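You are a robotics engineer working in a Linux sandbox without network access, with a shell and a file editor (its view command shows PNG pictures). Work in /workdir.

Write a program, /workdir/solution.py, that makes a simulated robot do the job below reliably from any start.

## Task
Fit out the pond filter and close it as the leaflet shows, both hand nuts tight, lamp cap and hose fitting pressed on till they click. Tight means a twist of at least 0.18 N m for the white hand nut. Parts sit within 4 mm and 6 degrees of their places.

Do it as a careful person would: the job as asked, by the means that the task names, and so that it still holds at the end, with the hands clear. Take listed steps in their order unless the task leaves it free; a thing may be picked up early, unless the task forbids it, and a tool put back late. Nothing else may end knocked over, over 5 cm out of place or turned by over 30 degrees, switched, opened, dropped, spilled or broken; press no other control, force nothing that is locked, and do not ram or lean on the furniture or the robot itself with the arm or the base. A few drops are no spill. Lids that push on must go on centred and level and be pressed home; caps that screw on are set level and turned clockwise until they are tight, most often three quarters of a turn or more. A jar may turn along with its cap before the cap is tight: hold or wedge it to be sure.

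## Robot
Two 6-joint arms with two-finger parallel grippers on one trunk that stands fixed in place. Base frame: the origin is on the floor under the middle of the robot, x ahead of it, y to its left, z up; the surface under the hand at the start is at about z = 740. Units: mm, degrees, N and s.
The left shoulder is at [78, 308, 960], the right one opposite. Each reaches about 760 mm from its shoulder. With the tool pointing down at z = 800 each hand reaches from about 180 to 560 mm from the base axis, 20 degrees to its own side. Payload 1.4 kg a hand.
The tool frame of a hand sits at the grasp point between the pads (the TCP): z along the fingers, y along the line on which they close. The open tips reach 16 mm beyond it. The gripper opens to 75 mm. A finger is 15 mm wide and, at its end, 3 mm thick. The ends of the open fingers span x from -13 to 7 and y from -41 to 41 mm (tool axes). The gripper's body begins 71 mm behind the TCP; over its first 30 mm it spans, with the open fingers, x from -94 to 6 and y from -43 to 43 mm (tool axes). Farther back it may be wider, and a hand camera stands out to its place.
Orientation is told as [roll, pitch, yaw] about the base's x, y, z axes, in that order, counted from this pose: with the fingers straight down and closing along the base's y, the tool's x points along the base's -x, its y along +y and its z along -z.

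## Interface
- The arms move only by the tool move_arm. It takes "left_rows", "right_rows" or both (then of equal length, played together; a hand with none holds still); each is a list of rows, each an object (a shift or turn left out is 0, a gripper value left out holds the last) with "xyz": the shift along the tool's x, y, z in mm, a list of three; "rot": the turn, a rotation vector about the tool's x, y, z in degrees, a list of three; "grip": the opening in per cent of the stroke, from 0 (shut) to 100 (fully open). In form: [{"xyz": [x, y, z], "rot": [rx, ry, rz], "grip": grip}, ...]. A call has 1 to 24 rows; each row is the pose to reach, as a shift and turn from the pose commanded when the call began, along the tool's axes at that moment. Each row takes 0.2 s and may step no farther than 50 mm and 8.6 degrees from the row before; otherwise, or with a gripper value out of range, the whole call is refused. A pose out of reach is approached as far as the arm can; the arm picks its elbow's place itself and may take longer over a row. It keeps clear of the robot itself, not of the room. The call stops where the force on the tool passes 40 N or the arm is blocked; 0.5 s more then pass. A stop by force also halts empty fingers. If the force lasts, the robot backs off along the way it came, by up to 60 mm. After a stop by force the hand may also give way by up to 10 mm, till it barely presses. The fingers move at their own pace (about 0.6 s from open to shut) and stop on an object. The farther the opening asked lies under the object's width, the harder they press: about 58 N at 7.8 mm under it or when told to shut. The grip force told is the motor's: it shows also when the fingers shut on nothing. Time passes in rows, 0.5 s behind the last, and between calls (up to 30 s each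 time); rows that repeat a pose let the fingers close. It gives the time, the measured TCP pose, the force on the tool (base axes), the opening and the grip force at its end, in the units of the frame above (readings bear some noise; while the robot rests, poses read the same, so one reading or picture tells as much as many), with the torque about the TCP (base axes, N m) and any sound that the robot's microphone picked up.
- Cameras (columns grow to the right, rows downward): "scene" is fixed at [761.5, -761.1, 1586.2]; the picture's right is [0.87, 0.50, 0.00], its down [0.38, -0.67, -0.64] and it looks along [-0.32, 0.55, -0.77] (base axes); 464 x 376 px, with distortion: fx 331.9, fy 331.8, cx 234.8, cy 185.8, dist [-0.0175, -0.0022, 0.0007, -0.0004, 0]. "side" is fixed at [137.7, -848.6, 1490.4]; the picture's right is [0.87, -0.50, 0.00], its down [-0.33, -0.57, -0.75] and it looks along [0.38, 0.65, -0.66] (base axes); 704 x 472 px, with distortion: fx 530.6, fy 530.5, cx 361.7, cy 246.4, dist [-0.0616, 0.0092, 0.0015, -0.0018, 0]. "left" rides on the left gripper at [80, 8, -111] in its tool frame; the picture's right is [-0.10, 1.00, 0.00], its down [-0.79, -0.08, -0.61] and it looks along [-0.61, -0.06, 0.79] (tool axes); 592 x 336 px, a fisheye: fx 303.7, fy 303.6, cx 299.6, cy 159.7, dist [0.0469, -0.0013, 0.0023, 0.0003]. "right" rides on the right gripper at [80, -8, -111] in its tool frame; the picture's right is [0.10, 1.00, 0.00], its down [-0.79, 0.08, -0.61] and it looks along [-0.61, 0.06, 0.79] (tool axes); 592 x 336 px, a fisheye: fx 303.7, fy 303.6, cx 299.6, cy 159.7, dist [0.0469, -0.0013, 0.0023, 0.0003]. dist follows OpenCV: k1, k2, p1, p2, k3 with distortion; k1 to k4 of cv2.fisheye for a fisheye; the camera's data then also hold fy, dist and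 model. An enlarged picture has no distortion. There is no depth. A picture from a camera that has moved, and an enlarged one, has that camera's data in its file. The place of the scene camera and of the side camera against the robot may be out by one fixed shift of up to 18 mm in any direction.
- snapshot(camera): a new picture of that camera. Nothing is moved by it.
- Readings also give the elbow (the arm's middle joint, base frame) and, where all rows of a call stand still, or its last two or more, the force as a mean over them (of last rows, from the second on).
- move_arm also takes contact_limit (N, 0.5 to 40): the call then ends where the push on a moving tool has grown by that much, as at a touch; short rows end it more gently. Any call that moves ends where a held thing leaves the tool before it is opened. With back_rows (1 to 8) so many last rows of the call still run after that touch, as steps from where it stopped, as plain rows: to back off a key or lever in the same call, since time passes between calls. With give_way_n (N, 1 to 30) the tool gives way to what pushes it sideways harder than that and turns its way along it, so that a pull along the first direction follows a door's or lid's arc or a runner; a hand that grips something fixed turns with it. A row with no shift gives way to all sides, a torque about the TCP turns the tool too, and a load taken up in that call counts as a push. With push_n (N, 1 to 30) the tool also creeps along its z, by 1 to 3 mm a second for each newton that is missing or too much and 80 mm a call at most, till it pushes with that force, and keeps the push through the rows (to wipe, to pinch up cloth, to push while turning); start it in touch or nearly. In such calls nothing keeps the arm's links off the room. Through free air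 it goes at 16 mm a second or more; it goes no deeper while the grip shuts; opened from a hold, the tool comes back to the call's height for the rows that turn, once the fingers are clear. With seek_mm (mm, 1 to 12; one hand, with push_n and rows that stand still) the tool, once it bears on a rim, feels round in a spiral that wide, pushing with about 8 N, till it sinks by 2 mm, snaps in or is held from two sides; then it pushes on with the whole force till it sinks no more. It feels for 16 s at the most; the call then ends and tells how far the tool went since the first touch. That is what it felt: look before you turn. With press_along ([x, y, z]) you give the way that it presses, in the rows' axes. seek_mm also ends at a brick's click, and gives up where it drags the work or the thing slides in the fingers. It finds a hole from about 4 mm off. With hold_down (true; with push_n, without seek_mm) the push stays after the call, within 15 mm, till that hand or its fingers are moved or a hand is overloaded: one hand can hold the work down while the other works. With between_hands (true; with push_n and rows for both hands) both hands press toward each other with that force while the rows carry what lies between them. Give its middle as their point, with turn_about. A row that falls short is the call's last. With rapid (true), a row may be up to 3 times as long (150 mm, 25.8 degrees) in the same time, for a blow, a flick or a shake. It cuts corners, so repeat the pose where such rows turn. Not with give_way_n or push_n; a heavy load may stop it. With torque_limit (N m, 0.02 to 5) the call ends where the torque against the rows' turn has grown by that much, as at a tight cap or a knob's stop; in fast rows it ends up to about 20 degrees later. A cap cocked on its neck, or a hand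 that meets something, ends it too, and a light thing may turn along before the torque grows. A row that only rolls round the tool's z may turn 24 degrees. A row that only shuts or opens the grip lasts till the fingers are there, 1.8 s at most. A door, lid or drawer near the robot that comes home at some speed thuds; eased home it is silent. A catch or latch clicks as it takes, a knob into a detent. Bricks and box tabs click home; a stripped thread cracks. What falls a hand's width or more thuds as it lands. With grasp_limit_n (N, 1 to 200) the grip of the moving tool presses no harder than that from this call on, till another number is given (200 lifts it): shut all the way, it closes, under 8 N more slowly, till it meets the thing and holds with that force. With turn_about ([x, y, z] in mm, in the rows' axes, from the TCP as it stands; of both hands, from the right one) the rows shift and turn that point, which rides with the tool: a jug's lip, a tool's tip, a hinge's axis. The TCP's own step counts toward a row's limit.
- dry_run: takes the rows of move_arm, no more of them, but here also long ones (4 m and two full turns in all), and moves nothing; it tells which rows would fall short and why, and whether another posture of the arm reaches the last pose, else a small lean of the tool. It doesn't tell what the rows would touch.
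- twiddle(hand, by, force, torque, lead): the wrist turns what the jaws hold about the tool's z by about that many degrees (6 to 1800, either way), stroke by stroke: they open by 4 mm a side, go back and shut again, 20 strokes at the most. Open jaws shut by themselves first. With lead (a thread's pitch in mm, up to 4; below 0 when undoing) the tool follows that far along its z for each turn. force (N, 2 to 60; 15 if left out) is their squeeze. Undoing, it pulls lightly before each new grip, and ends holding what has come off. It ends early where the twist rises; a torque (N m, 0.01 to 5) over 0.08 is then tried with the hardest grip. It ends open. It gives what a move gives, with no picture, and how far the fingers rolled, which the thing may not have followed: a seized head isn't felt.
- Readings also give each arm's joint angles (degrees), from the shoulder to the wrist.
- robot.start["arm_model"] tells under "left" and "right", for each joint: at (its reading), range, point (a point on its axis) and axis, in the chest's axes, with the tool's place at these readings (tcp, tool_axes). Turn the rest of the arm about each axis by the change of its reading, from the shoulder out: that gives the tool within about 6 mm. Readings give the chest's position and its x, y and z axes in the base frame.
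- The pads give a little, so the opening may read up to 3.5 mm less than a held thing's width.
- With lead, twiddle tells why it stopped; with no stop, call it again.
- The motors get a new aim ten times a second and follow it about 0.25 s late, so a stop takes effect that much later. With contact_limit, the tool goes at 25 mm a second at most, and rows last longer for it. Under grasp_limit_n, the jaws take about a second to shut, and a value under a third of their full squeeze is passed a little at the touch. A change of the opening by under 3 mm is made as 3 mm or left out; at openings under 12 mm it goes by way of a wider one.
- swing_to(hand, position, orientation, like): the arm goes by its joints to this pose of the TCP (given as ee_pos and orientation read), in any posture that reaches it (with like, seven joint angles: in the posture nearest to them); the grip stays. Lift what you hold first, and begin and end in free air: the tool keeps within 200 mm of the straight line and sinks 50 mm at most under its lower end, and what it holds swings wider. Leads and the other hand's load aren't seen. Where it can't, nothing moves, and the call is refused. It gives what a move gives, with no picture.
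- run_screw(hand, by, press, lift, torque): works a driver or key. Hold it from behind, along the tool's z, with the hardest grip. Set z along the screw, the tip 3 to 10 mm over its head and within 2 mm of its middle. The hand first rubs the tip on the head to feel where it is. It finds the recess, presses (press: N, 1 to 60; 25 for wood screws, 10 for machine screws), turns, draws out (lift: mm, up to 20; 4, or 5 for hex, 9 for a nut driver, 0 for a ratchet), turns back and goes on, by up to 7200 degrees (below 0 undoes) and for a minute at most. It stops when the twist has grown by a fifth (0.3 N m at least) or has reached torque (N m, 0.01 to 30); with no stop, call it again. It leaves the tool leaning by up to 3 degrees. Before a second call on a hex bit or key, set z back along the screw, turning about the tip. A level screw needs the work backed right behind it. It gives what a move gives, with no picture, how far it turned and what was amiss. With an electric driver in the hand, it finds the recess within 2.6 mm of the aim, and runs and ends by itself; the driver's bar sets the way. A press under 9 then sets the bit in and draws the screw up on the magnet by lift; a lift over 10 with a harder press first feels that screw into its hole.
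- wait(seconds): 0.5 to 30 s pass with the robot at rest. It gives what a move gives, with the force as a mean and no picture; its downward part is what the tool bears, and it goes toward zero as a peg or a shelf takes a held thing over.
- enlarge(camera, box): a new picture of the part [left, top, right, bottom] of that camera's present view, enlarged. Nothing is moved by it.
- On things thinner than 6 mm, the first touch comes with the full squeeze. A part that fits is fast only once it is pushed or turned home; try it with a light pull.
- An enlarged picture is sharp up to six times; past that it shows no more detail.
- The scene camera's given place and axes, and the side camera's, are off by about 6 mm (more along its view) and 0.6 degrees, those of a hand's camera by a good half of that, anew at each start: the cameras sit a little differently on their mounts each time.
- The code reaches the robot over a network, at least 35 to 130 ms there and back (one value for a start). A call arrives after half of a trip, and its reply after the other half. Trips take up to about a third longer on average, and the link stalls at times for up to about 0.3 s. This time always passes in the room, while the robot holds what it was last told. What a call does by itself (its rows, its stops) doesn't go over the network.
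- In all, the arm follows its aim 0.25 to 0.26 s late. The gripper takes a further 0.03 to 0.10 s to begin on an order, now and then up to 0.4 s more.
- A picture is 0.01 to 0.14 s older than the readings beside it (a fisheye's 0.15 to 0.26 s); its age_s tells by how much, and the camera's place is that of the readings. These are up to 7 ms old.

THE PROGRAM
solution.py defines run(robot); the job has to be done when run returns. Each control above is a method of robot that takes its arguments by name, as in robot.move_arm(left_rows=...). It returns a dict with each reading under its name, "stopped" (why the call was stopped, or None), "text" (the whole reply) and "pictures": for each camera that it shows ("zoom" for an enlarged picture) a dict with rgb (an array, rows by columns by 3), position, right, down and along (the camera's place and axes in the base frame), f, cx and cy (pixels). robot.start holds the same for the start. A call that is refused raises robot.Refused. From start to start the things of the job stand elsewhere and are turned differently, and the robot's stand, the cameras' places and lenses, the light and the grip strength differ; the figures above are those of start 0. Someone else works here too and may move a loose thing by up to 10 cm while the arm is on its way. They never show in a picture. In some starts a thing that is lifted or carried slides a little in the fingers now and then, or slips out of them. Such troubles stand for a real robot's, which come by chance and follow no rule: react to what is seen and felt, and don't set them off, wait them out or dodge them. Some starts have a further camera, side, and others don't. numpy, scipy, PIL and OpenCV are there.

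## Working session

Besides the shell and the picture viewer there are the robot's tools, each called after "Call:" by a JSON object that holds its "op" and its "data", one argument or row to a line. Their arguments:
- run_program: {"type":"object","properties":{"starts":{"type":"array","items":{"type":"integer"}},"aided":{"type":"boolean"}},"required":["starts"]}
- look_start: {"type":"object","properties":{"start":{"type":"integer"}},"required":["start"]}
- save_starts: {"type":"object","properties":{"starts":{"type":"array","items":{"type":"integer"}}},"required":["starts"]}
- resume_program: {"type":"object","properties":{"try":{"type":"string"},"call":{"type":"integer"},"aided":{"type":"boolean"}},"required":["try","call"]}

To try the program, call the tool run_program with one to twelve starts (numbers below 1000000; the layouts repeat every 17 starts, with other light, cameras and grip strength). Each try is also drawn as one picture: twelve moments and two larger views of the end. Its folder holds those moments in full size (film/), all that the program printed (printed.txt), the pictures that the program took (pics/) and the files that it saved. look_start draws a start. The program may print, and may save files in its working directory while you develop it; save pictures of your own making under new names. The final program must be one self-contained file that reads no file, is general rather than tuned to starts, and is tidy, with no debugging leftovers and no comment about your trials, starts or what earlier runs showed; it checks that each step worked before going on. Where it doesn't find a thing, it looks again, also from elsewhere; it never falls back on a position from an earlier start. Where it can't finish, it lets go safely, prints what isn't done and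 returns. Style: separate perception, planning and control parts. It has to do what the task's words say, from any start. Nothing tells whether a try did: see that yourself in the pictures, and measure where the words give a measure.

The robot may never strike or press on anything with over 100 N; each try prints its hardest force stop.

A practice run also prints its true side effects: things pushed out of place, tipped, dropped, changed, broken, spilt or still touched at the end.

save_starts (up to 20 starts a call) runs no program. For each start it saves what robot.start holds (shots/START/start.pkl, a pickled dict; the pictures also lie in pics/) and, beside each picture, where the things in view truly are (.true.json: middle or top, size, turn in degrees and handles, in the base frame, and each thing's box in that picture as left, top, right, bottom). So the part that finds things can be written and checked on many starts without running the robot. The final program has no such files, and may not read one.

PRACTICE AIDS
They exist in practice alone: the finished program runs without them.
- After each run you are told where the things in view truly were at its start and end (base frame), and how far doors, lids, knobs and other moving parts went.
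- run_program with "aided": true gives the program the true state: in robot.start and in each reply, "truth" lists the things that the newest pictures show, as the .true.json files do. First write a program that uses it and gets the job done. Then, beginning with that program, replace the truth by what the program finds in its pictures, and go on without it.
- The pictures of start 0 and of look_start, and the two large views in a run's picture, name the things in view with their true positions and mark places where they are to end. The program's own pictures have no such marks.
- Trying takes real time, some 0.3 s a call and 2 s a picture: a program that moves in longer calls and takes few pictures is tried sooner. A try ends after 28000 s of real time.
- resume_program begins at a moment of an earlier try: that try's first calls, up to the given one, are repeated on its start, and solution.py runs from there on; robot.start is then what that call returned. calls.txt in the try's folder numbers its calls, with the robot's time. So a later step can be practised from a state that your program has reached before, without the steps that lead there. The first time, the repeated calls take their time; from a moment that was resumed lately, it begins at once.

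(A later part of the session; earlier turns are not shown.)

```bash
cd /workdir; cat src/g_search.py; cat tools/hooks.py; cat tools/ed.py; cat exp/t41.py
```

```text
# ======================================================================================
# Perception: searching for things
# ======================================================================================

CELL = np.array([6.0, 6.0, 9.0])
LEVELS = 13


def resting(frame, shift, yaw, lean=0.2):
    """Covariance of a thing that rests on something level, in the thing's own axes."""
    turn = np.kron(np.eye(2), frame[:3, :3])
    return turn.T @ spread((shift, shift, 0.3), (lean, lean, yaw)) @ turn


def agreement(picture, shape, frame, others):
    """How well the colours fit where the picture should show the shape, and how many pixels that is."""
    corners = apply(inverse(picture.frame) @ frame, shape.corners)
    pixels = picture.pixels(corners)
    low, high = np.clip(pixels.min(0), 0, picture.size - 1), np.clip(pixels.max(0), 0, picture.size - 1)
    if (high - low).min() < 4 or corners[:, 2].max() < 30:
        return 0.0, 0.0
    pixels = low + picture.grid(20) / picture.size * (high - low)
    _, material, _, owner = picture.cast([(shape, frame)] + others, pixels)
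    own = (owner == 0) & (material != ANY)
    if own.sum() < 6:
        return 0.0, 0.0
    fits = likeness(picture.sample(picture.rgb, pixels[None, own])[0], material[own])
    shares = np.bincount(material[own])[material[own]] ** -0.5
    return float(np.average(np.minimum(fits / 0.6, 1), weights=shares)), own.mean() * (high - low).prod()


def judge(world, pictures, thing, frame, most=3):
    """The merit of a guess at a resting thing's pose, once it is fitted in the pictures that show most of it."""
    shape = world.whole(thing)
    others = {picture: world.bodies(picture, thing, riders=False) for picture in pictures}
    areas = {picture: agreement(picture, shape, frame, others[picture])[1] for picture in pictures}
    best = [picture for picture in sorted(areas, key=areas.get, reverse=True)[:most] if areas[picture] > 150]
    merits, own = [], resting(frame, 4 + shape.radius / 25, 7 * thing.part.has_heading(frame)) + MODEL_NOISE
    for picture in best:
        camera = world.filter.doubt(picture.camera.estimate().inverse() @ Estimate(frame))
        fit = Fit(picture, shape, frame, own + camera, others[picture])
        merits.append(fit.support * agreement(picture, shape, fit.frame, others[picture])[0])
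    return np.average(merits, weights=[areas[picture] ** 0.5 for picture in best]) if best else 0.0


@functools.lru_cache(maxsize=32)
def template(shape, rest_number):
    """Points with materials and weights: for the resting shape's inside and, below zero, for the air round it."""
    rng, rest = np.random.default_rng(0), shape.rests[rest_number]
    corners = apply(rest, shape.corners)
    points = rng.uniform(corners.min(0) - (18, 18, 0), corners.max(0) + (18, 18, 0), (30000, 3))
    points = points[points[:, 2] < LEVELS * CELL[2]]
    local, materials = apply(inverse(rest), points), np.full(len(points), ANY)
    for solid in shape.solids:
        materials[solid.distance(local) < 0] = MATERIAL_INDEX[solid.material]
    gaps = Solid(corners, "any").distance(points)
    air = np.flatnonzero((gaps > 7) & (gaps < 18))
    rows = []
    for material in set(materials) - {ANY}:
        own = np.flatnonzero(materials == material)
        own = own[:int(60 * (len(own) / (materials != ANY).sum()) ** 0.5)]
        if len(own) > 3:
            nearest = np.linalg.norm(points[air[:1500], None] - points[own], axis=2).argmin(0)
            rows += [(points[own], material, 1.0), (points[air[nearest]], material, -0.7)]
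    total = sum(len(some) for some, _, weight in rows if weight > 0)
    return [(some, material, weight / total) for some, material, weight in rows]


class Sight:
    """A coarse copy of a picture, with what the map expects in it and where a grid's points fall."""

    COUNT = 197

    def __init__(self, picture, points, bodies):
        self.picture, self.pixels = picture, picture.grid(self.COUNT)
        self.colours = cv2.resize(picture.rgb, (self.COUNT,) * 2, interpolation=cv2.INTER_AREA).reshape(-1, 3)
        self.depth, self.novelty = np.full(len(self.pixels), np.inf), np.full(len(self.pixels), 0.5)
        local = apply(inverse(picture.frame), points).astype(np.float32)
        pixels = picture.pixels(local)
        cells = np.clip(pixels / picture.size * self.COUNT, 0, self.COUNT - 1).astype(np.int32)
        self.index = cells[:, 1] * self.COUNT + cells[:, 0]
        self.distance = np.where(picture.shows(pixels) & (local[:, 2] > 30), np.linalg.norm(local, axis=1), 1e9)
        self.expect(bodies)

    def expect(self, bodies):
        depth, material, _, _ = self.picture.cast(bodies, self.pixels)
        nearer = depth < self.depth
        self.depth[nearer] = depth[nearer]
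        self.novelty[nearer] = np.where(material[nearer] == ANY, 0.5,
                                        1 - 0.8 * likeness(self.colours[nearer], material[nearer]))
        self.weight = ((self.distance < np.minimum(self.depth[self.index] + 4, 1e4)) * 400 / self.distance).astype("f4")

    def evidence(self, material):
        return (likeness(self.colours, material) * self.novelty).astype("f4")[self.index] * self.weight


class Search:
    """Looks in some pictures for things that rest on the table, between two of its corners."""

    def __init__(self, world, pictures, low=(90, -760), high=(900, 760), floor=TABLE_Z):
        self.world, self.pictures = world, pictures
        self.origin = np.r_[low, floor]
        self.counts = np.r_[np.subtract(high, low) / CELL[:2] + 1, LEVELS].astype(int)
        points = self.origin + (np.indices(self.counts).reshape(3, -1).T + (0, 0, 0.5)) * CELL
        self.sights = [Sight(picture, points, world.bodies(picture)) for picture in pictures]

    def volume(self, material):
        total = sum(sight.evidence(material) for sight in self.sights)
        return ((total + 0.03) / (sum(sight.weight for sight in self.sights) + 0.3)).reshape(self.counts)

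    def proposals(self, part, shape, rest_numbers, count=4):
        """The likeliest poses, the best first."""
        margin = int(2 * shape.radius / CELL[0]) + 5
        volumes, found = {}, []
        for number in rest_numbers:
            rest = shape.rests[number]
            yaws = part.distinct_yaws(rest)
            scores = np.zeros((len(yaws), *self.counts[:2]), "f4")
            for points, material, weight in template(shape, number):
                if material not in volumes:
                    volumes[material] = np.pad(self.volume(material).transpose(2, 0, 1),
                                               ((0, 0), (margin, margin), (margin, margin)))
                for score, turn in zip(scores, turns(Z, yaws)):
                    for i, j, k in np.floor(points @ turn.T / CELL + (margin + 0.5, margin + 0.5, 0)).astype(int):
                        score += weight * volumes[material][k, i:i + self.counts[0], j:j + self.counts[1]]
            for _ in range(count):
                which, i, j = np.unravel_index(scores.argmax(), scores.shape)
                found.append((scores[which, i, j], upright(self.origin + CELL * (i, j, 0), yaws[which]) @ rest))
                alike = abs(wrapped(yaws - yaws[which])) < 50 * DEG
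                scores[alike, max(i - 4, 0):i + 5, max(j - 4, 0):j + 5] = -1
        found.sort(key=lambda entry: -entry[0])
        return [frame for score, frame in found if score > max(0.06, 0.6 * found[0][0])][:2 * count]

    def best(self, thing, rest_numbers=(0,)):
        """The merit and the pose of the proposal that fits best."""
        shape = self.world.whole(thing)
        judged = [(judge(self.world, self.pictures, thing, frame), frame)
                  for frame in self.proposals(thing.part, shape, rest_numbers)]
        thing.merits = [round(entry[0], 2) for entry in judged]
        return max(judged, key=lambda entry: entry[0], default=(0, None))

    def enter(self, thing, frame):
        shape = self.world.whole(thing)
        self.world.put(thing, frame, resting(frame, 7 + shape.radius / 25, 8 * thing.part.has_heading(frame)))
        self.world.observe_in(self.pictures, thing, shape)
        for sight in self.sights:
            sight.expect([(shape, thing.frame)])

    def find(self, thing, rest_numbers=(0,), least=0.5):
        """Puts a thing that isn't on the map where it fits best, if it fits well enough anywhere."""
        merit, frame = self.best(thing, rest_numbers)
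        if merit > least:
            self.enter(thing, frame)
        return merit > least

    def find_table(self):
        """Finds the table by its far and its right edge, where the wood ends. Tells whether its edges agree."""
        wood = sum(likeness(sight.colours, MATERIAL_INDEX["wood"])[sight.index] * sight.weight
                   for sight in self.sights).reshape(self.counts)[..., 0]
        seen = sum(sight.weight for sight in self.sights).reshape(self.counts)[..., 0]
        table, step = self.world.things["table"], np.r_[[1.0] * 6, [-1.0] * 6]
        edges = []
        for axis, sign in ((0, -1), (1, 1)):
            profile = wood.sum(1 - axis) / (seen.sum(1 - axis) + 1)
            rise = sign * np.convolve(profile, step, "valid")
            half = slice(len(rise) * 2 // 3, None) if sign < 0 else slice(0, len(rise) // 4)
            edges.append(self.origin[axis] + CELL[axis] * (np.arange(len(rise))[half][rise[half].argmax()] + 5.5))
        frame = upright((edges[0] - TABLE_SIZE[0] / 2, edges[1] + TABLE_SIZE[1] / 2, TABLE_Z))
        self.world.put(table, frame, spread((10, 10, 0.1), (0.02, 0.02, 1.5)))
        fits = self.world.observe_in(self.pictures, table)
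        return bool(fits) and np.median([fit.support for fit in fits]) > 0.5


def turn_if_reversed(world, pictures, thing):
    """Turns a thing end for end on the map if the pictures bear that out better."""
    merits = np.zeros(2)
    for picture in pictures:
        others = world.bodies(picture, thing)
        for k, frame in enumerate((thing.frame, thing.frame @ upright((0, 0, 0), np.pi))):
            colours, area = agreement(picture, thing.shape, frame, others)
            if area > 1000:
                merits[k] += colours * Fit(picture, thing.shape, frame, spread(1, 0.3), others).support * area ** 0.5
    thing.flip = (merits / merits.max()).round(2)
    if merits[1] > merits[0]:
        world.filter.assign(thing.unknown, thing.unknown.estimate() @ Estimate(upright((0, 0, 0), np.pi)))


def find_tank(world, pictures):
    """Looks for the tank in single pictures, as the arms may not be calibrated yet, and tries it in all."""
    tank, found = world.things["tank"], []
    greens = [likeness(picture.rgb[::8, ::8], MATERIAL_INDEX["tank"]).mean() for picture in pictures]
    for k in np.argsort(greens)[::-1][:5]:
        search = Search(world, [pictures[k]])
        merit, frame = search.best(tank)
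        if merit > 0.55:
            found.append((min(merit, judge(world, pictures, tank, frame, 5) + 0.1), search, frame))
        if found and found[-1][0] > 0.85:
            break
    merit, search, frame = max(found, key=lambda entry: entry[0], default=(0, None, None))
    if merit > 0.62:
        search.enter(tank, frame)
        for limb in sorted(world.limbs.values(), key=lambda limb: limb is not search.pictures[0].limb):
            world.observe_in([picture for picture in pictures if picture.limb is limb], tank, world.whole(tank))
        turn_if_reversed(world, pictures, tank)
    return tank.known


def review(world, pictures, lost, middle, stations=()):
    """Finds a lost thing near a place or at one of the stations, and whatever else has been moved there."""
    lost.placed, moved = False, []
    for thing in world.things.values():
        if thing.known and not thing.holder and thing.name != "table":
            sight = max(agreement(picture, thing.shape, thing.frame, world.bodies(picture, thing))[1] for picture in pictures)
            if sight > 12 * thing.shape.radius + 200 and judge(world, pictures, thing, thing.frame) < 0.42:
                moved.append(thing)
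    for thing in moved:
        thing.placed = False
    search = Search(world, pictures, middle[:2] - 260, middle[:2] + 260)
    for thing in moved:
        if not search.find(thing, thing.part.rest_numbers, 0.55):
            thing.placed = True
    options = [(judge(world, pictures, lost, station.frame) + 0.05, station.holder, station.frame) for station in stations]
    merit, frame = search.best(lost, lost.part.rest_numbers)
    merit, holder, frame = max(options + [(merit, None, frame)], key=lambda option: option[0])
    note("review", [thing.name for thing in moved], [round(option[0], 2) for option in options], lost.merits, frame)
    if merit > 0.52:
        search.enter(lost, frame)
        world.hand_over(lost, holder, spread(0.3, 0.3))
    if world.things["tank"] in moved + [lost] and world.things["tank"].placed:
        turn_if_reversed(world, pictures, world.things["tank"])
    return lost.placed


def chart(world, pictures, thorough=False):
    """Looks in the pictures for all that isn't on the map yet; if thorough, also for what has fallen over."""
    things = world.things
    if not (pictures and (things["tank"].known or find_tank(world, pictures))):
        return
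    search = Search(world, pictures, high=(980, 760))
    for thing in things.values():
        if not thing.placed and thing is not things["table"]:
            search.find(thing, thing.part.rest_numbers if thorough or thing.name == "hose fitting" else (0,))
    if not things["table"].known:
        things["table"].placed = search.find_table() or thorough


# ---- development only
import pickle, time, sys, os, json, traceback
np.set_printoptions(precision=1, suppress=True, linewidth=200)
DEV = dict(calls=0, time=0.0, out=None, job=None, pic=0)
class Recorder:
    def __init__(self, robot):
        self._robot = robot; self.start = robot.start; self.Refused = robot.Refused
        self.file = open('replies.pkl', 'wb'); pickle.dump(('start', {}, robot.start), self.file)
    def __getattr__(self, name):
        def call(**k):
            r = getattr(self._robot, name)(**k); DEV['calls'] += 1; DEV['time'] = r.get('time_s', DEV['time'])
            slim = dict(r); slim['pictures'] = {n: {a: b for a, b in p.items() if a != 'rgb'} for n, p in r['pictures'].items() if n == 'zoom'}
            pickle.dump((name, k, slim), self.file); self.file.flush()
            extra = [l for l in r['text'].split('\n') if name != 'enlarge' and not l.startswith(('left', 'right', 'time_s', 'chest'))]
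            if r['stopped'] or extra: say('  reply', r['stopped'], extra)
            return r
        return call
def say(*a):
    if DEV['out'] is None: DEV['out'] = open('log.txt', 'w')
    print('%4d %5.0f' % (DEV['calls'], DEV['time']), *[round(float(x), 2) if isinstance(x, (float, np.floating)) else x for x in a], file=DEV['out'], flush=True)
def dump(job):
    W = job.world; nm = lambda h: None if h is None else h.name
    return dict(cov=W.filter.covariance.copy(), values=[u.value.copy() for u in W.filter.unknowns], done=list(job.done), calls=DEV['calls'],
        things={n: (nm(t.holder), t.placed) for n, t in W.things.items()}, start=DEV['start'],
        limbs={n: (l.angles, l.play, l.opening) for n, l in W.limbs.items()},
        arms={l.name: ((a.drag.values.copy(), a.drag.covariance.copy()), a.command, a.command_is_exact) for l, a in job.rig.arms.items()})
def restore(job, s):
    W = job.world; W.filter.covariance = s['cov']; job.done = s['done']
    for u, v in zip(W.filter.unknowns, s['values']): u.value = v
    for n, (h, p) in s['things'].items(): W.things[n].holder = W.limbs.get(h) or W.things.get(h); W.things[n].placed = p
    for n, l in W.limbs.items():
        l.angles, l.play, l.opening = s['limbs'][n]; a = job.rig.arms[l]; (a.drag.values, a.drag.covariance), a.command, a.command_is_exact = s['arms'][n]
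def encode(x):
    if isinstance(x, Limb): return ('@limb', x.name)
    if isinstance(x, Thing): return ('@thing', x.name)
    if isinstance(x, Shape): return None
    if isinstance(x, Map): return ('@map',)
    if isinstance(x, Picture): return ('@picture', x.number)
    if isinstance(x, dict): return {k: encode(v) for k, v in x.items() if k not in ('rgb', 'pictures', 'text')}
    if isinstance(x, (tuple, list)): return type(x)(encode(v) for v in x)
    return x
def recorded(cls, method):
    original = getattr(cls, method)
    def wrapper(*a, **k):
        if DEV.get('events') and not DEV.get('depth'):
            pickle.dump((DEV['calls'], method, encode(a), encode(k)), DEV['events']); DEV['events'].flush()
        DEV['depth'] = DEV.get('depth', 0) + 1
        try: result = original(*a, **k)
        finally: DEV['depth'] -= 1
        if method == 'picture':
            result.number = DEV['calls']; os.makedirs('ov', exist_ok=True); cv2.imwrite('ov/%04d.jpg' % result.number, np.clip(result.rgb[::-1, ::-1, ::-1], 0, 255).astype(np.uint8))
        return result
    setattr(cls, method, wrapper)
for _m in ('picture', 'track', 'observe', 'observe_fingers', 'clamp', 'hand_over', 'put'): recorded(Map, _m)
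for _m in ('read', 'move_to', 'shake'): recorded(Limb, _m)
def note(kind, *a):
    if kind == 'track':
        p, thing, f, f.merit, which = a
        if not hasattr(p, 'drawn'): p.drawn = np.clip(p.rgb[:, :, ::-1], 0, 255).astype(np.uint8).copy()
        if hasattr(f, 'outline'):
            for u, t in zip(f.outline.pixels(inverse(p.frame) @ f.frame), f.trust):
                cv2.circle(p.drawn, tuple(np.round(u * 8).astype(int)), 8, (0, 255, 0) if t > .5 else (0, 0, 255), -1, cv2.LINE_AA, 3)
        os.makedirs('ov', exist_ok=True); cv2.imwrite('ov/%04d.jpg' % p.number, p.drawn[::-1, ::-1], [cv2.IMWRITE_JPEG_QUALITY, 90])
        s = step_between(thing.frame, f.frame)
        say('   track', p.limb.name[0], thing.name, 'sup %.2f mer %.2f n %d' % (f.support, f.merit, f.count), 'WIDE' * which, s[:3], s[3:] / DEG)
    elif kind in ('inspect', 'left'):
        t = a[0]; e = t.thing.estimate()
        if t.station.holder: e = t.station.holder.estimate().inverse() @ e
        fr = inverse(t.station.local) @ e.frame @ inverse(t.twin); s = step_between(np.eye(4), fr); sd = np.sqrt(np.diag(t.world.filter.doubt(e)))
        say('  ' + kind, t.thing.name, s[:3], s[3:] / DEG, 'sd', sd[:3], sd[3:] / DEG, 'grip', step_between(inverse(t.thing.unknown.value), t.grip) / np.r_[1, 1, 1, DEG, DEG, DEG] if kind == 'inspect' else '')
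    elif kind == 'begin':
        job, name = a; say('== BEGIN', name, 'cpu %.0f' % time.process_time())
        pickle.dump(dump(job), open('state_%d.pkl' % DEV['calls'], 'wb'))
        if not DEV.get('events'): DEV['events'] = open('events.pkl', 'wb'); pickle.dump(dump(job), DEV['events'])
        if name == DEV.get('until'): raise SystemExit
    else: say(' ', kind, *a)
def run(robot):
    config = json.load(open('/workdir/dev.json')); DEV['until'] = config.get('until')
    state = pickle.load(open(config['state'][os.getcwd().split('start')[-1]], 'rb')) if 'arm_model' not in robot.start or robot.start['time_s'] > 0 else None
    first = robot.start; robot = Recorder(robot)
    if state: robot.start = state['start']; DEV['calls'] = state['calls']
    DEV['start'] = robot.start
    job = DEV['job'] = Job(robot)
    if state:
        restore(job, state)
        for l in job.world.limbs.values(): l.readings = list(first[l.name + '_joint angles']) if l.name + '_joint angles' in first else l.readings
    if state and 'nut 1' not in job.done and state['calls'] in (597, 626):
        for n in ('nut 1', 'nut 2'): job.world.filter.loosen(job.things[n].unknown.span, spread(0, (0, 0, 12)))
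    try:
        if 'script' in config: globals().update(job=job, robot=robot); exec(open(config['script']).read(), globals())
        else: job.run()
    except SystemExit: pass
    except Exception: say(traceback.format_exc()); print(traceback.format_exc()[-300:])
    pickle.dump(dump(job), open('state_%d.pkl' % DEV['calls'], 'wb'))
    print('done', len(job.done), 'calls', DEV['calls'], 'cpu %.0f' % time.process_time())
def sub(path, old, new, count=1):
    path = path if "/" in path else "/workdir/src/" + path
    s = open(path).read(); assert old in s, (path, old); open(path, "w").write(s.replace(old, new, count))
def between(path, start, end, new):
    """replaces from the start marker up to (not including) the end marker (None: to the end of the file)"""
    path = path if "/" in path else "/workdir/src/" + path
    s = open(path).read(); a = s.index(start); b = s.index(end, a + 1) if end else len(s)
    open(path, "w").write(s[:a] + new + s[b:])
import sys; sys.path[:0]=['/workdir/tools','/workdir/exp']
from t22 import *
import collections
np.set_printoptions(precision=1,suppress=True,linewidth=220)
C=collections.Counter()
for d in sorted(glob.glob('runs/03[02]_start*')+glob.glob('runs/02[6-9]_start*')):
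    try: R=loadall(d+'/replies.pkl')
    except Exception as e: continue
    n=0
    for i,(name,k,r) in enumerate(R[1:],1):
        for key in r:
            if not key.startswith(('left_','right_','chest','time_s','stops so','pictures','text','stopped')):
                C[key]+=1
                if 'reach' in key and n<3: n+=1; print(d,i,key[:6],r[key][:110],r[key.split()[0]+'_joint angles'])
print(C)
```

```bash
cd /workdir; cp -r src backups/src_c10a; timeout 500 python3 exp/t41.py 2>&1 | tail -30; cat exp/t22.py; cat exp/t48.py; cat exp/t30.py; cat src/e_filter.py
```

```text
runs/029_start22 553 right  row 1 (row 1: the arm would meet the robot's body; short by 9.0 mm and 1.0 degrees) [69.6, 65.7, 0.0, 50.6, 58.3, 89.5, 23.6]
runs/029_start22 554 right  row 1 (row 1: the arm would meet the robot's body; short by 3.0 mm and 0.0 degrees) [69.6, 65.7, 0.0, 50.6, 58.4, 89.5, 23.6]
runs/030_start27 1164 right  row 3 (row 3: the arm would meet the robot's body; short by 4.0 mm and 0.0 degrees) [63.0, 52.1, 0.0, 79.4, 45.5, 87.6, 93.3]
runs/032_start44 1028 right  row 15 (row 15: the arm would meet the robot's body; short by 6.0 mm and 5.0 degrees) [3.8, -21.3, 0.0, 137.6, 52.3, 76.3, 10.8]
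runs/032_start44 1029 right  row 1 (row 1: the arm would meet the robot's body; short by 4.0 mm and 4.0 degrees) [3.8, -21.3, 0.0, 137.6, 52.3, 76.2, 10.3]
runs/032_start44 1034 right  row 3 (row 3: the arm would meet the robot's body; short by 11.0 mm and 3.0 degrees) [-51.1, -5.6, 0.0, 142.4, 44.6, 68.3, -35.5]
runs/032_start48 953 left h row 1 (row 1: the arm would meet the robot's body; short by 15.0 mm and 1.0 degrees) [70.6, 62.9, 0.0, 47.5, 62.6, 83.4, -53.8]
runs/032_start48 955 left h row 2 (row 2: the arm would meet the robot's body; short by 7.0 mm and 0.0 degrees) [70.7, 64.0, 0.0, 44.7, 64.3, 83.7, -53.8]
runs/032_start48 956 left h row 5 (row 5: the arm would meet the robot's body; short by 5.0 mm and 0.0 degrees) [70.7, 64.5, 0.0, 50.0, 61.3, 85.5, -53.7]
Counter({"left joints allow a turn about the tool's z of": 10354, "right joints allow a turn about the tool's z of": 7913, '1.03 times; it has an f, cx and cy of its own': 747, '1.44 times; it has an f, cx and cy of its own': 519, '1.43 times; it has an f, cx and cy of its own': 169, '1.37 times; it has an f, cx and cy of its own': 99, '1.42 times; it has an f, cx and cy of its own': 94, '1.38 times; it has an f, cx and cy of its own': 93, '1.36 times; it has an f, cx and cy of its own': 64, '1.40 times; it has an f, cx and cy of its own': 64, '1.41 times; it has an f, cx and cy of its own': 59, '1.39 times; it has an f, cx and cy of its own': 50, '1.32 times; it has an f, cx and cy of its own': 49, 'truth': 46, '1.50 times; it has an f, cx and cy of its own': 41, '1.47 times; it has an f, cx and cy of its own': 40, '1.59 times; it has an f, cx and cy of its own': 40, '3.51 times; it has an f, cx and cy of its own': 38, '1.55 times; it has an f, cx and cy of its own': 37, '1.35 times; it has an f, cx and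 cy of its own': 37, '2.57 times; it has an f, cx and cy of its own': 35, '1.49 times; it has an f, cx and cy of its own': 34, '2.75 times; it has an f, cx and cy of its own': 34, '2.46 times; it has an f, cx and cy of its own': 34, '1.67 times; it has an f, cx and cy of its own': 34, '2.44 times; it has an f, cx and cy of its own': 34, '1.48 times; it has an f, cx and cy of its own': 33, '1.77 times; it has an f, cx and cy of its own': 32, '2.31 times; it has an f, cx and cy of its own': 32, 'right hand out of reach, approached as far as the arm can': 32, '2.65 times; it has an f, cx and cy of its own': 31, '1.45 times; it has an f, cx and cy of its own': 31, '1.33 times; it has an f, cx and cy of its own': 31, '1.60 times; it has an f, cx and cy of its own': 31, '1.68 times; it has an f, cx and cy of its own': 30, '2.79 times; it has an f, cx and cy of its own': 30, '2.36 times; it has an f, cx and cy of its own': 30, '1.28 times; it has an f, cx and cy of its own': 29, '1.70 times; it has an f, cx and cy of its own': 29, '1.51 times; it has an f, cx and cy of its own': 29, '2.50 times; it has an f, cx and cy of its own': 29, '2.93 times; it has an f, cx and cy of its own': 29, '1.83 times; it has an f, cx and cy of its own': 29, '2.38 times; it has an f, cx and cy of its own': 29, '2.58 times; it has an f, cx and cy of its own': 29, '1.56 times; it has an f, cx and cy of its own': 28, '1.75 times; it has an f, cx and cy of its own': 28, '1.58 times; it has an f, cx and cy of its own': 27, '1.61 times; it has an f, cx and cy of its own': 27, '2.48 times; it has an f, cx and cy of its own': 27, '2.94 times; it has an f, cx and cy of its own': 27, '1.53 times; it has an f, cx and cy of its own': 27, '1.27 times; it has an f, cx and cy of its own': 26, '1.46 times; it has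 an f, cx and cy of its own': 26, '2.84 times; it has an f, cx and cy of its own': 26, '2.39 times; it has an f, cx and cy of its own': 26, '1.74 times; it has an f, cx and cy of its own': 26, '1.62 times; it has an f, cx and cy of its own': 26, '1.54 times; it has an f, cx and cy of its own': 26, '2.89 times; it has an f, cx and cy of its own': 26, '1.71 times; it has an f, cx and cy of its own': 26, '1.66 times; it has an f, cx and cy of its own': 25, '2.67 times; it has an f, cx and cy of its own': 25, '2.55 times; it has an f, cx and cy of its own': 25, '1.57 times; it has an f, cx and cy of its own': 25, '2.85 times; it has an f, cx and cy of its own': 25, '2.54 times; it has an f, cx and cy of its own': 25, '1.30 times; it has an f, cx and cy of its own': 24, 'heard': 24, '2.68 times; it has an f, cx and cy of its own': 24, '2.43 times; it has an f, cx and cy of its own': 24, '1.64 times; it has an f, cx and cy of its own': 24, '1.52 times; it has an f, cx and cy of its own': 24, '1.29 times; it has an f, cx and cy of its own': 23, '3.22 times; it has an f, cx and cy of its own': 23, '3.03 times; it has an f, cx and cy of its own': 23, '1.63 times; it has an f, cx and cy of its own': 23, '2.30 times; it has an f, cx and cy of its own': 23, '2.69 times; it has an f, cx and cy of its own': 23, '2.70 times; it has an f, cx and cy of its own': 23, '1.90 times; it has an f, cx and cy of its own': 23, '2.45 times; it has an f, cx and cy of its own': 23, '2.78 times; it has an f, cx and cy of its own': 23, '1.65 times; it has an f, cx and cy of its own': 22, '2.25 times; it has an f, cx and cy of its own': 22, '2.66 times; it has an f, cx and cy of its own': 22, '2.83 times; it has an f, cx and cy of its own': 22, '2.42 times; it has an f, cx and cy of its own': 22, '1.89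 times; it has an f, cx and cy of its own': 21, '3.07 times; it has an f, cx and cy of its own': 21, '2.62 times; it has an f, cx and cy of its own': 21, '2.33 times; it has an f, cx and cy of its own': 21, '2.76 times; it has an f, cx and cy of its own': 21, '2.88 times; it has an f, cx and cy of its own': 20, '1.69 times; it has an f, cx and cy of its own': 20, '2.27 times; it has an f, cx and cy of its own': 20, '2.73 times; it has an f, cx and cy of its own': 20, '2.60 times; it has an f, cx and cy of its own': 20, '2.63 times; it has an f, cx and cy of its own': 20, '2.34 times; it has an f, cx and cy of its own': 20, '2.90 times; it has an f, cx and cy of its own': 19, '1.82 times; it has an f, cx and cy of its own': 19, '3.15 times; it has an f, cx and cy of its own': 19, '2.51 times; it has an f, cx and cy of its own': 19, '2.49 times; it has an f, cx and cy of its own': 19, '2.77 times; it has an f, cx and cy of its own': 19, '1.88 times; it has an f, cx and cy of its own': 19, '2.32 times; it has an f, cx and cy of its own': 19, '1.34 times; it has an f, cx and cy of its own': 19, '2.22 times; it has an f, cx and cy of its own': 19, '2.53 times; it has an f, cx and cy of its own': 19, '2.59 times; it has an f, cx and cy of its own': 19, '3.44 times; it has an f, cx and cy of its own': 19, '1.97 times; it has an f, cx and cy of its own': 19, '3.05 times; it has an f, cx and cy of its own': 18, '3.01 times; it has an f, cx and cy of its own': 18, '2.23 times; it has an f, cx and cy of its own': 18, '1.93 times; it has an f, cx and cy of its own': 18, '2.74 times; it has an f, cx and cy of its own': 18, '2.35 times; it has an f, cx and cy of its own': 18, '2.64 times; it has an f, cx and cy of its own': 18, '1.26 times; it has an f, cx and cy of its own': 18, '1.99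 times; it has an f, cx and cy of its own': 17, '2.01 times; it has an f, cx and cy of its own': 17, '2.95 times; it has an f, cx and cy of its own': 17, '2.99 times; it has an f, cx and cy of its own': 17, '2.28 times; it has an f, cx and cy of its own': 17, '2.82 times; it has an f, cx and cy of its own': 17, '2.72 times; it has an f, cx and cy of its own': 17, '3.42 times; it has an f, cx and cy of its own': 17, '1.87 times; it has an f, cx and cy of its own': 17, '3.02 times; it has an f, cx and cy of its own': 17, '3.17 times; it has an f, cx and cy of its own': 17, '2.37 times; it has an f, cx and cy of its own': 17, '1.79 times; it has an f, cx and cy of its own': 17, '1.91 times; it has an f, cx and cy of its own': 17, '2.24 times; it has an f, cx and cy of its own': 17, '1.92 times; it has an f, cx and cy of its own': 17, '3.04 times; it has an f, cx and cy of its own': 16, '1.73 times; it has an f, cx and cy of its own': 16, '2.05 times; it has an f, cx and cy of its own': 16, '2.02 times; it has an f, cx and cy of its own': 16, '2.87 times; it has an f, cx and cy of its own': 16, '2.56 times; it has an f, cx and cy of its own': 16, '2.21 times; it has an f, cx and cy of its own': 16, '2.06 times; it has an f, cx and cy of its own': 16, '2.18 times; it has an f, cx and cy of its own': 16, '1.72 times; it has an f, cx and cy of its own': 16, '2.47 times; it has an f, cx and cy of its own': 16, '1.85 times; it has an f, cx and cy of its own': 16, '3.26 times; it has an f, cx and cy of its own': 16, '1.24 times; it has an f, cx and cy of its own': 16, '1.76 times; it has an f, cx and cy of its own': 16, '1.78 times; it has an f, cx and cy of its own': 16, '2.41 times; it has an f, cx and cy of its own': 16, '1.81 times; it has an f, cx and cy of its own': 16, '1.86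 times; it has an f, cx and cy of its own': 16, '3.13 times; it has an f, cx and cy of its own': 15, '2.96 times; it has an f, cx and cy of its own': 15, '3.06 times; it has an f, cx and cy of its own': 15, '3.46 times; it has an f, cx and cy of its own': 15, '3.12 times; it has an f, cx and cy of its own': 15, '1.25 times; it has an f, cx and cy of its own': 15, '2.16 times; it has an f, cx and cy of its own': 15, '2.04 times; it has an f, cx and cy of its own': 15, '3.20 times; it has an f, cx and cy of its own': 14, '2.12 times; it has an f, cx and cy of its own': 14, '2.13 times; it has an f, cx and cy of its own': 14, '3.47 times; it has an f, cx and cy of its own': 14, '2.61 times; it has an f, cx and cy of its own': 14, '1.96 times; it has an f, cx and cy of its own': 14, '3.65 times; it has an f, cx and cy of its own': 14, '2.29 times; it has an f, cx and cy of its own': 14, '1.16 times; it has an f, cx and cy of its own': 14, '3.63 times; it has an f, cx and cy of its own': 13, '2.03 times; it has an f, cx and cy of its own': 13, '3.36 times; it has an f, cx and cy of its own': 13, '2.40 times; it has an f, cx and cy of its own': 13, '1.31 times; it has an f, cx and cy of its own': 13, '3.10 times; it has an f, cx and cy of its own': 13, '3.14 times; it has an f, cx and cy of its own': 13, '2.80 times; it has an f, cx and cy of its own': 13, '2.17 times; it has an f, cx and cy of its own': 13, '1.84 times; it has an f, cx and cy of its own': 13, '2.10 times; it has an f, cx and cy of its own': 13, '2.08 times; it has an f, cx and cy of its own': 13, '3.21 times; it has an f, cx and cy of its own': 13, '2.86 times; it has an f, cx and cy of its own': 12, '2.92 times; it has an f, cx and cy of its own': 12, '3.23 times; it has an f, cx and cy of its own': 12, '3.09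 times; it has an f, cx and cy of its own': 12, '2.71 times; it has an f, cx and cy of its own': 12, '2.15 times; it has an f, cx and cy of its own': 12, '1.94 times; it has an f, cx and cy of its own': 12, '1.95 times; it has an f, cx and cy of its own': 12, '3.19 times; it has an f, cx and cy of its own': 12, '2.20 times; it has an f, cx and cy of its own': 12, '2.81 times; it has an f, cx and cy of its own': 12, '2.09 times; it has an f, cx and cy of its own': 12, '3.35 times; it has an f, cx and cy of its own': 12, '3.55 times; it has an f, cx and cy of its own': 11, '2.11 times; it has an f, cx and cy of its own': 11, '2.26 times; it has an f, cx and cy of its own': 11, '3.08 times; it has an f, cx and cy of its own': 11, '2.14 times; it has an f, cx and cy of its own': 11, '2.52 times; it has an f, cx and cy of its own': 11, '3.62 times; it has an f, cx and cy of its own': 11, '3.60 times; it has an f, cx and cy of its own': 11, '3.56 times; it has an f, cx and cy of its own': 11, '3.45 times; it has an f, cx and cy of its own': 11, '2.98 times; it has an f, cx and cy of its own': 11, '2.91 times; it has an f, cx and cy of its own': 10, '3.39 times; it has an f, cx and cy of its own': 10, '3.49 times; it has an f, cx and cy of its own': 10, '2.97 times; it has an f, cx and cy of its own': 10, '3.18 times; it has an f, cx and cy of its own': 10, '2.19 times; it has an f, cx and cy of its own': 10, '1.80 times; it has an f, cx and cy of its own': 9, '3.30 times; it has an f, cx and cy of its own': 9, '3.80 times; it has an f, cx and cy of its own': 9, '3.48 times; it has an f, cx and cy of its own': 9, '3.25 times; it has an f, cx and cy of its own': 9, '3.86 times; it has an f, cx and cy of its own': 9, '1.23 times; it has an f, cx and cy of its own': 9, '3.11 times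; it has an f, cx and cy of its own': 9, '1.98 times; it has an f, cx and cy of its own': 9, '2.00 times; it has an f, cx and cy of its own': 9, 'left hand out of reach, approached as far as the arm can': 9, '3.16 times; it has an f, cx and cy of its own': 8, '3.61 times; it has an f, cx and cy of its own': 8, '3.50 times; it has an f, cx and cy of its own': 8, '3.28 times; it has an f, cx and cy of its own': 8, '3.37 times; it has an f, cx and cy of its own': 8, '3.67 times; it has an f, cx and cy of its own': 8, '3.90 times; it has an f, cx and cy of its own': 7, '3.58 times; it has an f, cx and cy of its own': 7, '3.68 times; it has an f, cx and cy of its own': 7, '3.53 times; it has an f, cx and cy of its own': 7, '3.64 times; it has an f, cx and cy of its own': 7, '3.52 times; it has an f, cx and cy of its own': 7, '3.29 times; it has an f, cx and cy of its own': 7, '3.34 times; it has an f, cx and cy of its own': 7, '3.59 times; it has an f, cx and cy of its own': 7, '3.69 times; it has an f, cx and cy of its own': 7, '3.66 times; it has an f, cx and cy of its own': 7, '1.22 times; it has an f, cx and cy of its own': 7, '3.40 times; it has an f, cx and cy of its own': 7, '3.27 times; it has an f, cx and cy of its own': 7, '3.89 times; it has an f, cx and cy of its own': 6, '3.32 times; it has an f, cx and cy of its own': 6, '3.72 times; it has an f, cx and cy of its own': 6, '3.41 times; it has an f, cx and cy of its own': 6, '3.43 times; it has an f, cx and cy of its own': 6, '3.74 times; it has an f, cx and cy of its own': 6, '2.07 times; it has an f, cx and cy of its own': 6, '3.00 times; it has an f, cx and cy of its own': 6, '3.24 times; it has an f, cx and cy of its own': 6, '3.31 times; it has an f, cx and cy of its own': 6, '3.96 times; it has an f, cx and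 cy of its own': 6, '3.83 times; it has an f, cx and cy of its own': 5, '3.33 times; it has an f, cx and cy of its own': 5, '3.54 times; it has an f, cx and cy of its own': 5, '3.88 times; it has an f, cx and cy of its own': 5, '1.19 times; it has an f, cx and cy of its own': 5, '3.71 times; it has an f, cx and cy of its own': 5, '4.03 times; it has an f, cx and cy of its own': 5, '3.98 times; it has an f, cx and cy of its own': 5, '1.17 times; it has an f, cx and cy of its own': 5, '4.11 times; it has an f, cx and cy of its own': 4, '4.04 times; it has an f, cx and cy of its own': 4, '4.18 times; it has an f, cx and cy of its own': 4, '3.75 times; it has an f, cx and cy of its own': 4, '3.78 times; it has an f, cx and cy of its own': 4, '3.85 times; it has an f, cx and cy of its own': 4, '4.26 times; it has an f, cx and cy of its own': 4, '3.93 times; it has an f, cx and cy of its own': 4, '1.18 times; it has an f, cx and cy of its own': 4, '3.87 times; it has an f, cx and cy of its own': 4, '3.79 times; it has an f, cx and cy of its own': 4, '4.09 times; it has an f, cx and cy of its own': 4, '3.73 times; it has an f, cx and cy of its own': 4, '3.81 times; it has an f, cx and cy of its own': 4, '3.76 times; it has an f, cx and cy of its own': 4, '1.21 times; it has an f, cx and cy of its own': 4, '4.52 times; it has an f, cx and cy of its own': 4, '4.01 times; it has an f, cx and cy of its own': 4, '4.38 times; it has an f, cx and cy of its own': 4, '4.22 times; it has an f, cx and cy of its own': 3, '4.17 times; it has an f, cx and cy of its own': 3, '4.07 times; it has an f, cx and cy of its own': 3, '3.57 times; it has an f, cx and cy of its own': 3, '3.97 times; it has an f, cx and cy of its own': 3, '3.84 times; it has an f, cx and cy of its own': 3, '4.13 times;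 it has an f, cx and cy of its own': 3, '5.05 times; it has an f, cx and cy of its own': 3, '4.15 times; it has an f, cx and cy of its own': 3, '3.99 times; it has an f, cx and cy of its own': 3, '4.35 times; it has an f, cx and cy of its own': 3, '3.82 times; it has an f, cx and cy of its own': 3, '3.92 times; it has an f, cx and cy of its own': 3, '4.08 times; it has an f, cx and cy of its own': 3, '4.23 times; it has an f, cx and cy of its own': 3, '3.95 times; it has an f, cx and cy of its own': 3, '3.38 times; it has an f, cx and cy of its own': 3, '4.02 times; it has an f, cx and cy of its own': 3, '4.12 times; it has an f, cx and cy of its own': 3, '4.16 times; it has an f, cx and cy of its own': 3, '4.10 times; it has an f, cx and cy of its own': 3, '4.25 times; it has an f, cx and cy of its own': 2, '4.36 times; it has an f, cx and cy of its own': 2, '4.14 times; it has an f, cx and cy of its own': 2, '4.37 times; it has an f, cx and cy of its own': 2, '4.21 times; it has an f, cx and cy of its own': 2, '4.32 times; it has an f, cx and cy of its own': 2, '1.20 times; it has an f, cx and cy of its own': 2, '4.33 times; it has an f, cx and cy of its own': 2, '3.70 times; it has an f, cx and cy of its own': 2, '3.91 times; it has an f, cx and cy of its own': 2, '4.49 times; it has an f, cx and cy of its own': 2, '4.60 times; it has an f, cx and cy of its own': 2, '4.77 times; it has an f, cx and cy of its own': 2, '4.05 times; it has an f, cx and cy of its own': 2, '4.19 times; it has an f, cx and cy of its own': 2, '1.15 times; it has an f, cx and cy of its own': 2, '4.00 times; it has an f, cx and cy of its own': 2, '3.77 times; it has an f, cx and cy of its own': 2, '4.78 times; it has an f, cx and cy of its own': 1, '5.38 times; it has an f, cx and cy of its own':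 1, '4.61 times; it has an f, cx and cy of its own': 1, '4.66 times; it has an f, cx and cy of its own': 1, '4.27 times; it has an f, cx and cy of its own': 1, '5.15 times; it has an f, cx and cy of its own': 1, '4.47 times; it has an f, cx and cy of its own': 1, '5.18 times; it has an f, cx and cy of its own': 1, '4.30 times; it has an f, cx and cy of its own': 1, '6.15 times; it has an f, cx and cy of its own': 1, '5.37 times; it has an f, cx and cy of its own': 1, '4.90 times; it has an f, cx and cy of its own': 1, '4.42 times; it has an f, cx and cy of its own': 1, '5.73 times; it has an f, cx and cy of its own': 1, '5.06 times; it has an f, cx and cy of its own': 1, '4.67 times; it has an f, cx and cy of its own': 1, '4.74 times; it has an f, cx and cy of its own': 1, '4.68 times; it has an f, cx and cy of its own': 1, '4.69 times; it has an f, cx and cy of its own': 1, '4.48 times; it has an f, cx and cy of its own': 1, '5.20 times; it has an f, cx and cy of its own': 1, '4.62 times; it has an f, cx and cy of its own': 1, '5.35 times; it has an f, cx and cy of its own': 1, '4.40 times; it has an f, cx and cy of its own': 1, '4.28 times; it has an f, cx and cy of its own': 1, '5.57 times; it has an f, cx and cy of its own': 1, '4.85 times; it has an f, cx and cy of its own': 1, '4.89 times; it has an f, cx and cy of its own': 1, '4.51 times; it has an f, cx and cy of its own': 1, '4.95 times; it has an f, cx and cy of its own': 1, '5.13 times; it has an f, cx and cy of its own': 1, '4.45 times; it has an f, cx and cy of its own': 1, '4.80 times; it has an f, cx and cy of its own': 1, '4.29 times; it has an f, cx and cy of its own': 1, '4.82 times; it has an f, cx and cy of its own': 1, '4.41 times; it has an f, cx and cy of its own': 1, '4.79 times; it has an f, cx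 and cy of its own': 1, '4.86 times; it has an f, cx and cy of its own': 1, '4.44 times; it has an f, cx and cy of its own': 1, '4.20 times; it has an f, cx and cy of its own': 1, '4.43 times; it has an f, cx and cy of its own': 1})
import sys; sys.path[:0]=['/workdir/tools']
from replay import *
def load(path):
    s=pickle.load(open(path,'rb')); W=Map(s['start'],job_parts()); W.filter.covariance=s['cov']
    for u,v in zip(W.filter.unknowns,s['values']): u.value=v
    for n,(h,p) in s['things'].items(): W.things[n].holder=W.limbs.get(h) or W.things.get(h); W.things[n].placed=p
    for n,l in W.limbs.items(): l.angles,l.play,l.opening=s['limbs'][n]
    return W
if __name__=='__main__':
  for f in sys.argv[1:]:
    W=load('/workdir/runs/'+f); T=W.things['tank'].frame; print(f,T[:3,3],T[2,:2]/DEG)
    for n,t in W.things.items():
        if t.holder is W.things['tank']: print('  ',n,t.unknown.value[:3,3].round(1),end='')
    print()
import sys; sys.path[:0]=['/workdir/exp']
from t33 import *
def level(W,th,F):
    G=grasps_of(th.part)
    for i,st in enumerate(STYLES):
        A=[Access(W,l,th,Station(None,F),G,st) for l in W.limbs.values()]
        for a in A: a.check()
        if any(np.isfinite(a.costs).any() for a in A): return min(i,2)
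    return 9
def rolled(F,a):
    apex=apply(F,Z*83); return upright(apex*(1,1,0),a)@pose(-apex*(1,1,0))@F
if __name__=='__main__':
  C=collections.Counter()
  for s in range(23,32):
    W,T,S=closed(s); th=T['hose fitting']; rng=np.random.default_rng(s)
    for k in range(60):
        sample(W,rng); F=th.frame.copy()
        if np.linalg.norm(F[:2,3]-T['tank'].frame[:2,3])>260: continue
        R=rolled(F,rng.choice([-1,1])*28*DEG)
        for n in ('lid','nut 1','nut 2','lamp'): T[n].placed=False
        a=level(W,th,F)
        for n in ('lid','nut 1','nut 2','lamp'): T[n].placed=True
        b=level(W,th,R); C[a,b]+=1
        if 9 in (a,b): print(s,a,b,T['tank'].frame[:2,3].round(),R[:2,3].round(),round(np.degrees(np.arctan2(R[1,2],R[0,2]))))
  print(sorted(C.items()))
import sys; sys.path[:0]=['/workdir/exp']
from t22 import *
import time
np.set_printoptions(precision=1,suppress=True,linewidth=200)
ang=lambda g:round(np.degrees(np.arctan2(g.tool[0,2],-g.tool[2,2])))
W=load('/workdir/runs/'+sys.argv[1]); name=sys.argv[2]; T=W.things; th=T[name]; S=seats(T); G=grasps_of(th.part)
for n,t in T.items():
    if t.placed and not t.holder: print(n,t.frame[:3,3].round(),round(yaw_of(t.frame)/DEG),end='; ')
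print(); print(th.frame.round(2))
src=Station(None,th.frame)
for l in W.limbs.values():
  for nm,st in (('src',src),('seat',S[name])):
    a=Access(W,l,th,st,G,STYLES[0]); r0=np.isfinite(a.reach(0)).sum(); n0=np.isfinite(a.all_costs).sum(); pre=a.costs.copy(); a.check()
    print(l.name,nm,'reach0',r0,'pre',n0,'post',np.isfinite(a.all_costs).sum(),' '.join('%d/%d:%.0f'%(g.width,ang(g),c) for g,c in zip(G,a.costs) if np.isfinite(c))[:600])
    if nm=='src' and not np.isfinite(a.costs).any(): print('    pre',' '.join('%d/%d:%.0f'%(g.width,ang(g),c) for g,c in zip(G,pre) if np.isfinite(c))[:600])
t0=time.time(); leg=next_leg(W,th,src,S[name]); print(leg and th.route, leg and leg.style, time.time()-t0)

# ======================================================================================
# Perception: the filter
# ======================================================================================

STATE_SIZE = 330


class Estimate:
    """A frame, and the step that it takes for each change of the filter's state."""

    def __init__(self, frame, slopes=None):
        self.frame = frame
        self.slopes = np.zeros((6, STATE_SIZE)) if slopes is None else slopes

    def __matmul__(self, other):
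        return Estimate(self.frame @ other.frame, adjoint(inverse(other.frame)) @ self.slopes + other.slopes)

    def inverse(self):
        return Estimate(inverse(self.frame), -adjoint(self.frame) @ self.slopes)


class Unknown:
    """A frame or a vector that the filter estimates."""

    def __init__(self, value, span):
        self.value, self.span = value, span

    def estimate(self):
        result = Estimate(self.value)
        result.slopes[:, self.span] = np.eye(6)
        return result

    def correct(self, change):
        own = change[self.span]
        self.value = nudged(self.value, own) if self.value.ndim == 2 else self.value + own


class Filter:
    """An extended Kalman filter over poses and calibration."""

    def __init__(self):
        self.covariance = np.zeros((STATE_SIZE, STATE_SIZE))
        self.unknowns = []

    def add(self, value, covariance):
        first = self.unknowns[-1].span.stop if self.unknowns else 0
        self.unknowns.append(Unknown(value, slice(first, first + len(covariance))))
        self.loosen(self.unknowns[-1].span, covariance)
        return self.unknowns[-1]

    def doubt(self, estimate):
        return estimate.slopes @ self.covariance @ estimate.slopes.T

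    def loosen(self, span, covariance):
        self.covariance[span, span] += covariance

    def fade(self, span, share):
        self.covariance[span] *= share
        self.covariance[:, span] *= share

    def assign(self, unknown, estimate):
        shared, own = estimate.slopes @ self.covariance, self.doubt(estimate)
        self.covariance[unknown.span], self.covariance[:, unknown.span] = shared, shared.T
        self.covariance[unknown.span, unknown.span] = own
        unknown.value = estimate.frame

    def update(self, estimate, information, gradient, noise):
        """Takes in a fit of the estimate that was made with its doubt and this noise as the prior."""
        shared = estimate.slopes @ self.covariance
        weight = np.linalg.solve(np.eye(6) + information @ (shared @ estimate.slopes.T + noise), information)
        self.covariance -= shared.T @ (weight + weight.T) @ shared / 2
        for unknown in self.unknowns:
            unknown.correct(gradient @ shared)


class Limb:
    """Where an arm truly is: its readings, corrected for each joint's offset, sag, play and drift."""

    DRIFT = 0.2 * DEG
    SAG = np.array([0, -0.4, 0, -1, -2, 0]) * DEG

    def __init__(self, name, start, kalman):
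        self.name, self.filter = name, kalman
        self.chain = Chain(start["arm_model"][name], np.round(start["chest position"]))
        self.angles, self.play = None, np.zeros(6)
        deviations = np.r_[[2.0] * 6, (0, 0.5, 0.5, 0.8, 1, 1), [0.1] * 6, [self.DRIFT / DEG] * 6] * DEG
        self.errors = kalman.add(np.r_[np.zeros(6), self.SAG, np.zeros(12)], np.diag(deviations ** 2))
        self.read(start)
        told = inverse(self.chain.tool(self.angles)) @ Picture(start["pictures"][name]).told
        self.mount = kalman.add(told, spread(3, 0.3))

    def read(self, reply):
        turn = Rotation.from_euler("xyz", reply[self.name + "_orientation"], degrees=True).as_matrix()
        told = pose(reply[self.name + "_ee_pos"], turn @ FINGERS_DOWN)
        self.readings, self.opening = list(reply[self.name + "_joint angles"]), reply[self.name + "_gripper_width"]
        self.move_to(self.chain.read(self.readings, told))

    def move_to(self, angles):
        if self.angles is not None:
            travel = angles - self.angles
            self.play = np.clip(self.play + travel / (0.15 * DEG), -1, 1)
            self.shake(np.exp(-(np.linalg.norm(travel) / (40 * DEG)) ** 0.6))
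        self.angles = angles

    def shake(self, kept=0.3):
        """Forgets some of the drift, as after a move or a push."""
        drift = slice(self.errors.span.stop - 6, self.errors.span.stop)
        self.errors.value[-6:] *= kept
        self.filter.fade(drift, kept)
        self.filter.loosen(drift, np.eye(6) * self.DRIFT ** 2 * (1 - kept ** 2))

    def error_terms(self, angles):
        load = self.chain.levers(angles, HAND_WEIGHT_AT) / 300
        return np.hstack([np.eye(6), np.diag(load), np.diag(self.play), np.eye(6)])

    def true_angles(self, readings=None):
        readings = self.angles if readings is None else readings
        return readings + self.error_terms(readings) @ self.errors.value

    def readings_for(self, angles):
        guess = angles - self.errors.value[:6]
        return angles - self.error_terms(guess) @ self.errors.value

    def room(self, postures):
        return self.chain.room(postures - self.errors.value[:6])

    def within_limits(self, postures):
        offset = self.true_angles() - self.angles
        offset[2] = 0
        return np.clip(postures, self.chain.limits[:, 0] + offset, self.chain.limits[:, 1] + offset)

    def estimate(self):
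        angles = self.true_angles()
        result = Estimate(self.chain.tool(angles))
        result.slopes[:, self.errors.span] = self.chain.jacobian(angles) @ self.error_terms(self.angles)
        return result

    @property
    def frame(self):
        return self.chain.tool(self.true_angles())

    def bodies(self, posture=None):
        frames = self.chain.frames(self.true_angles() if posture is None else posture)
        return [(hand_shape(round(self.opening * 2) / 2), frames[6])] + [(LINK_SHAPES[k], frames[k]) for k in LINK_SHAPES]
```

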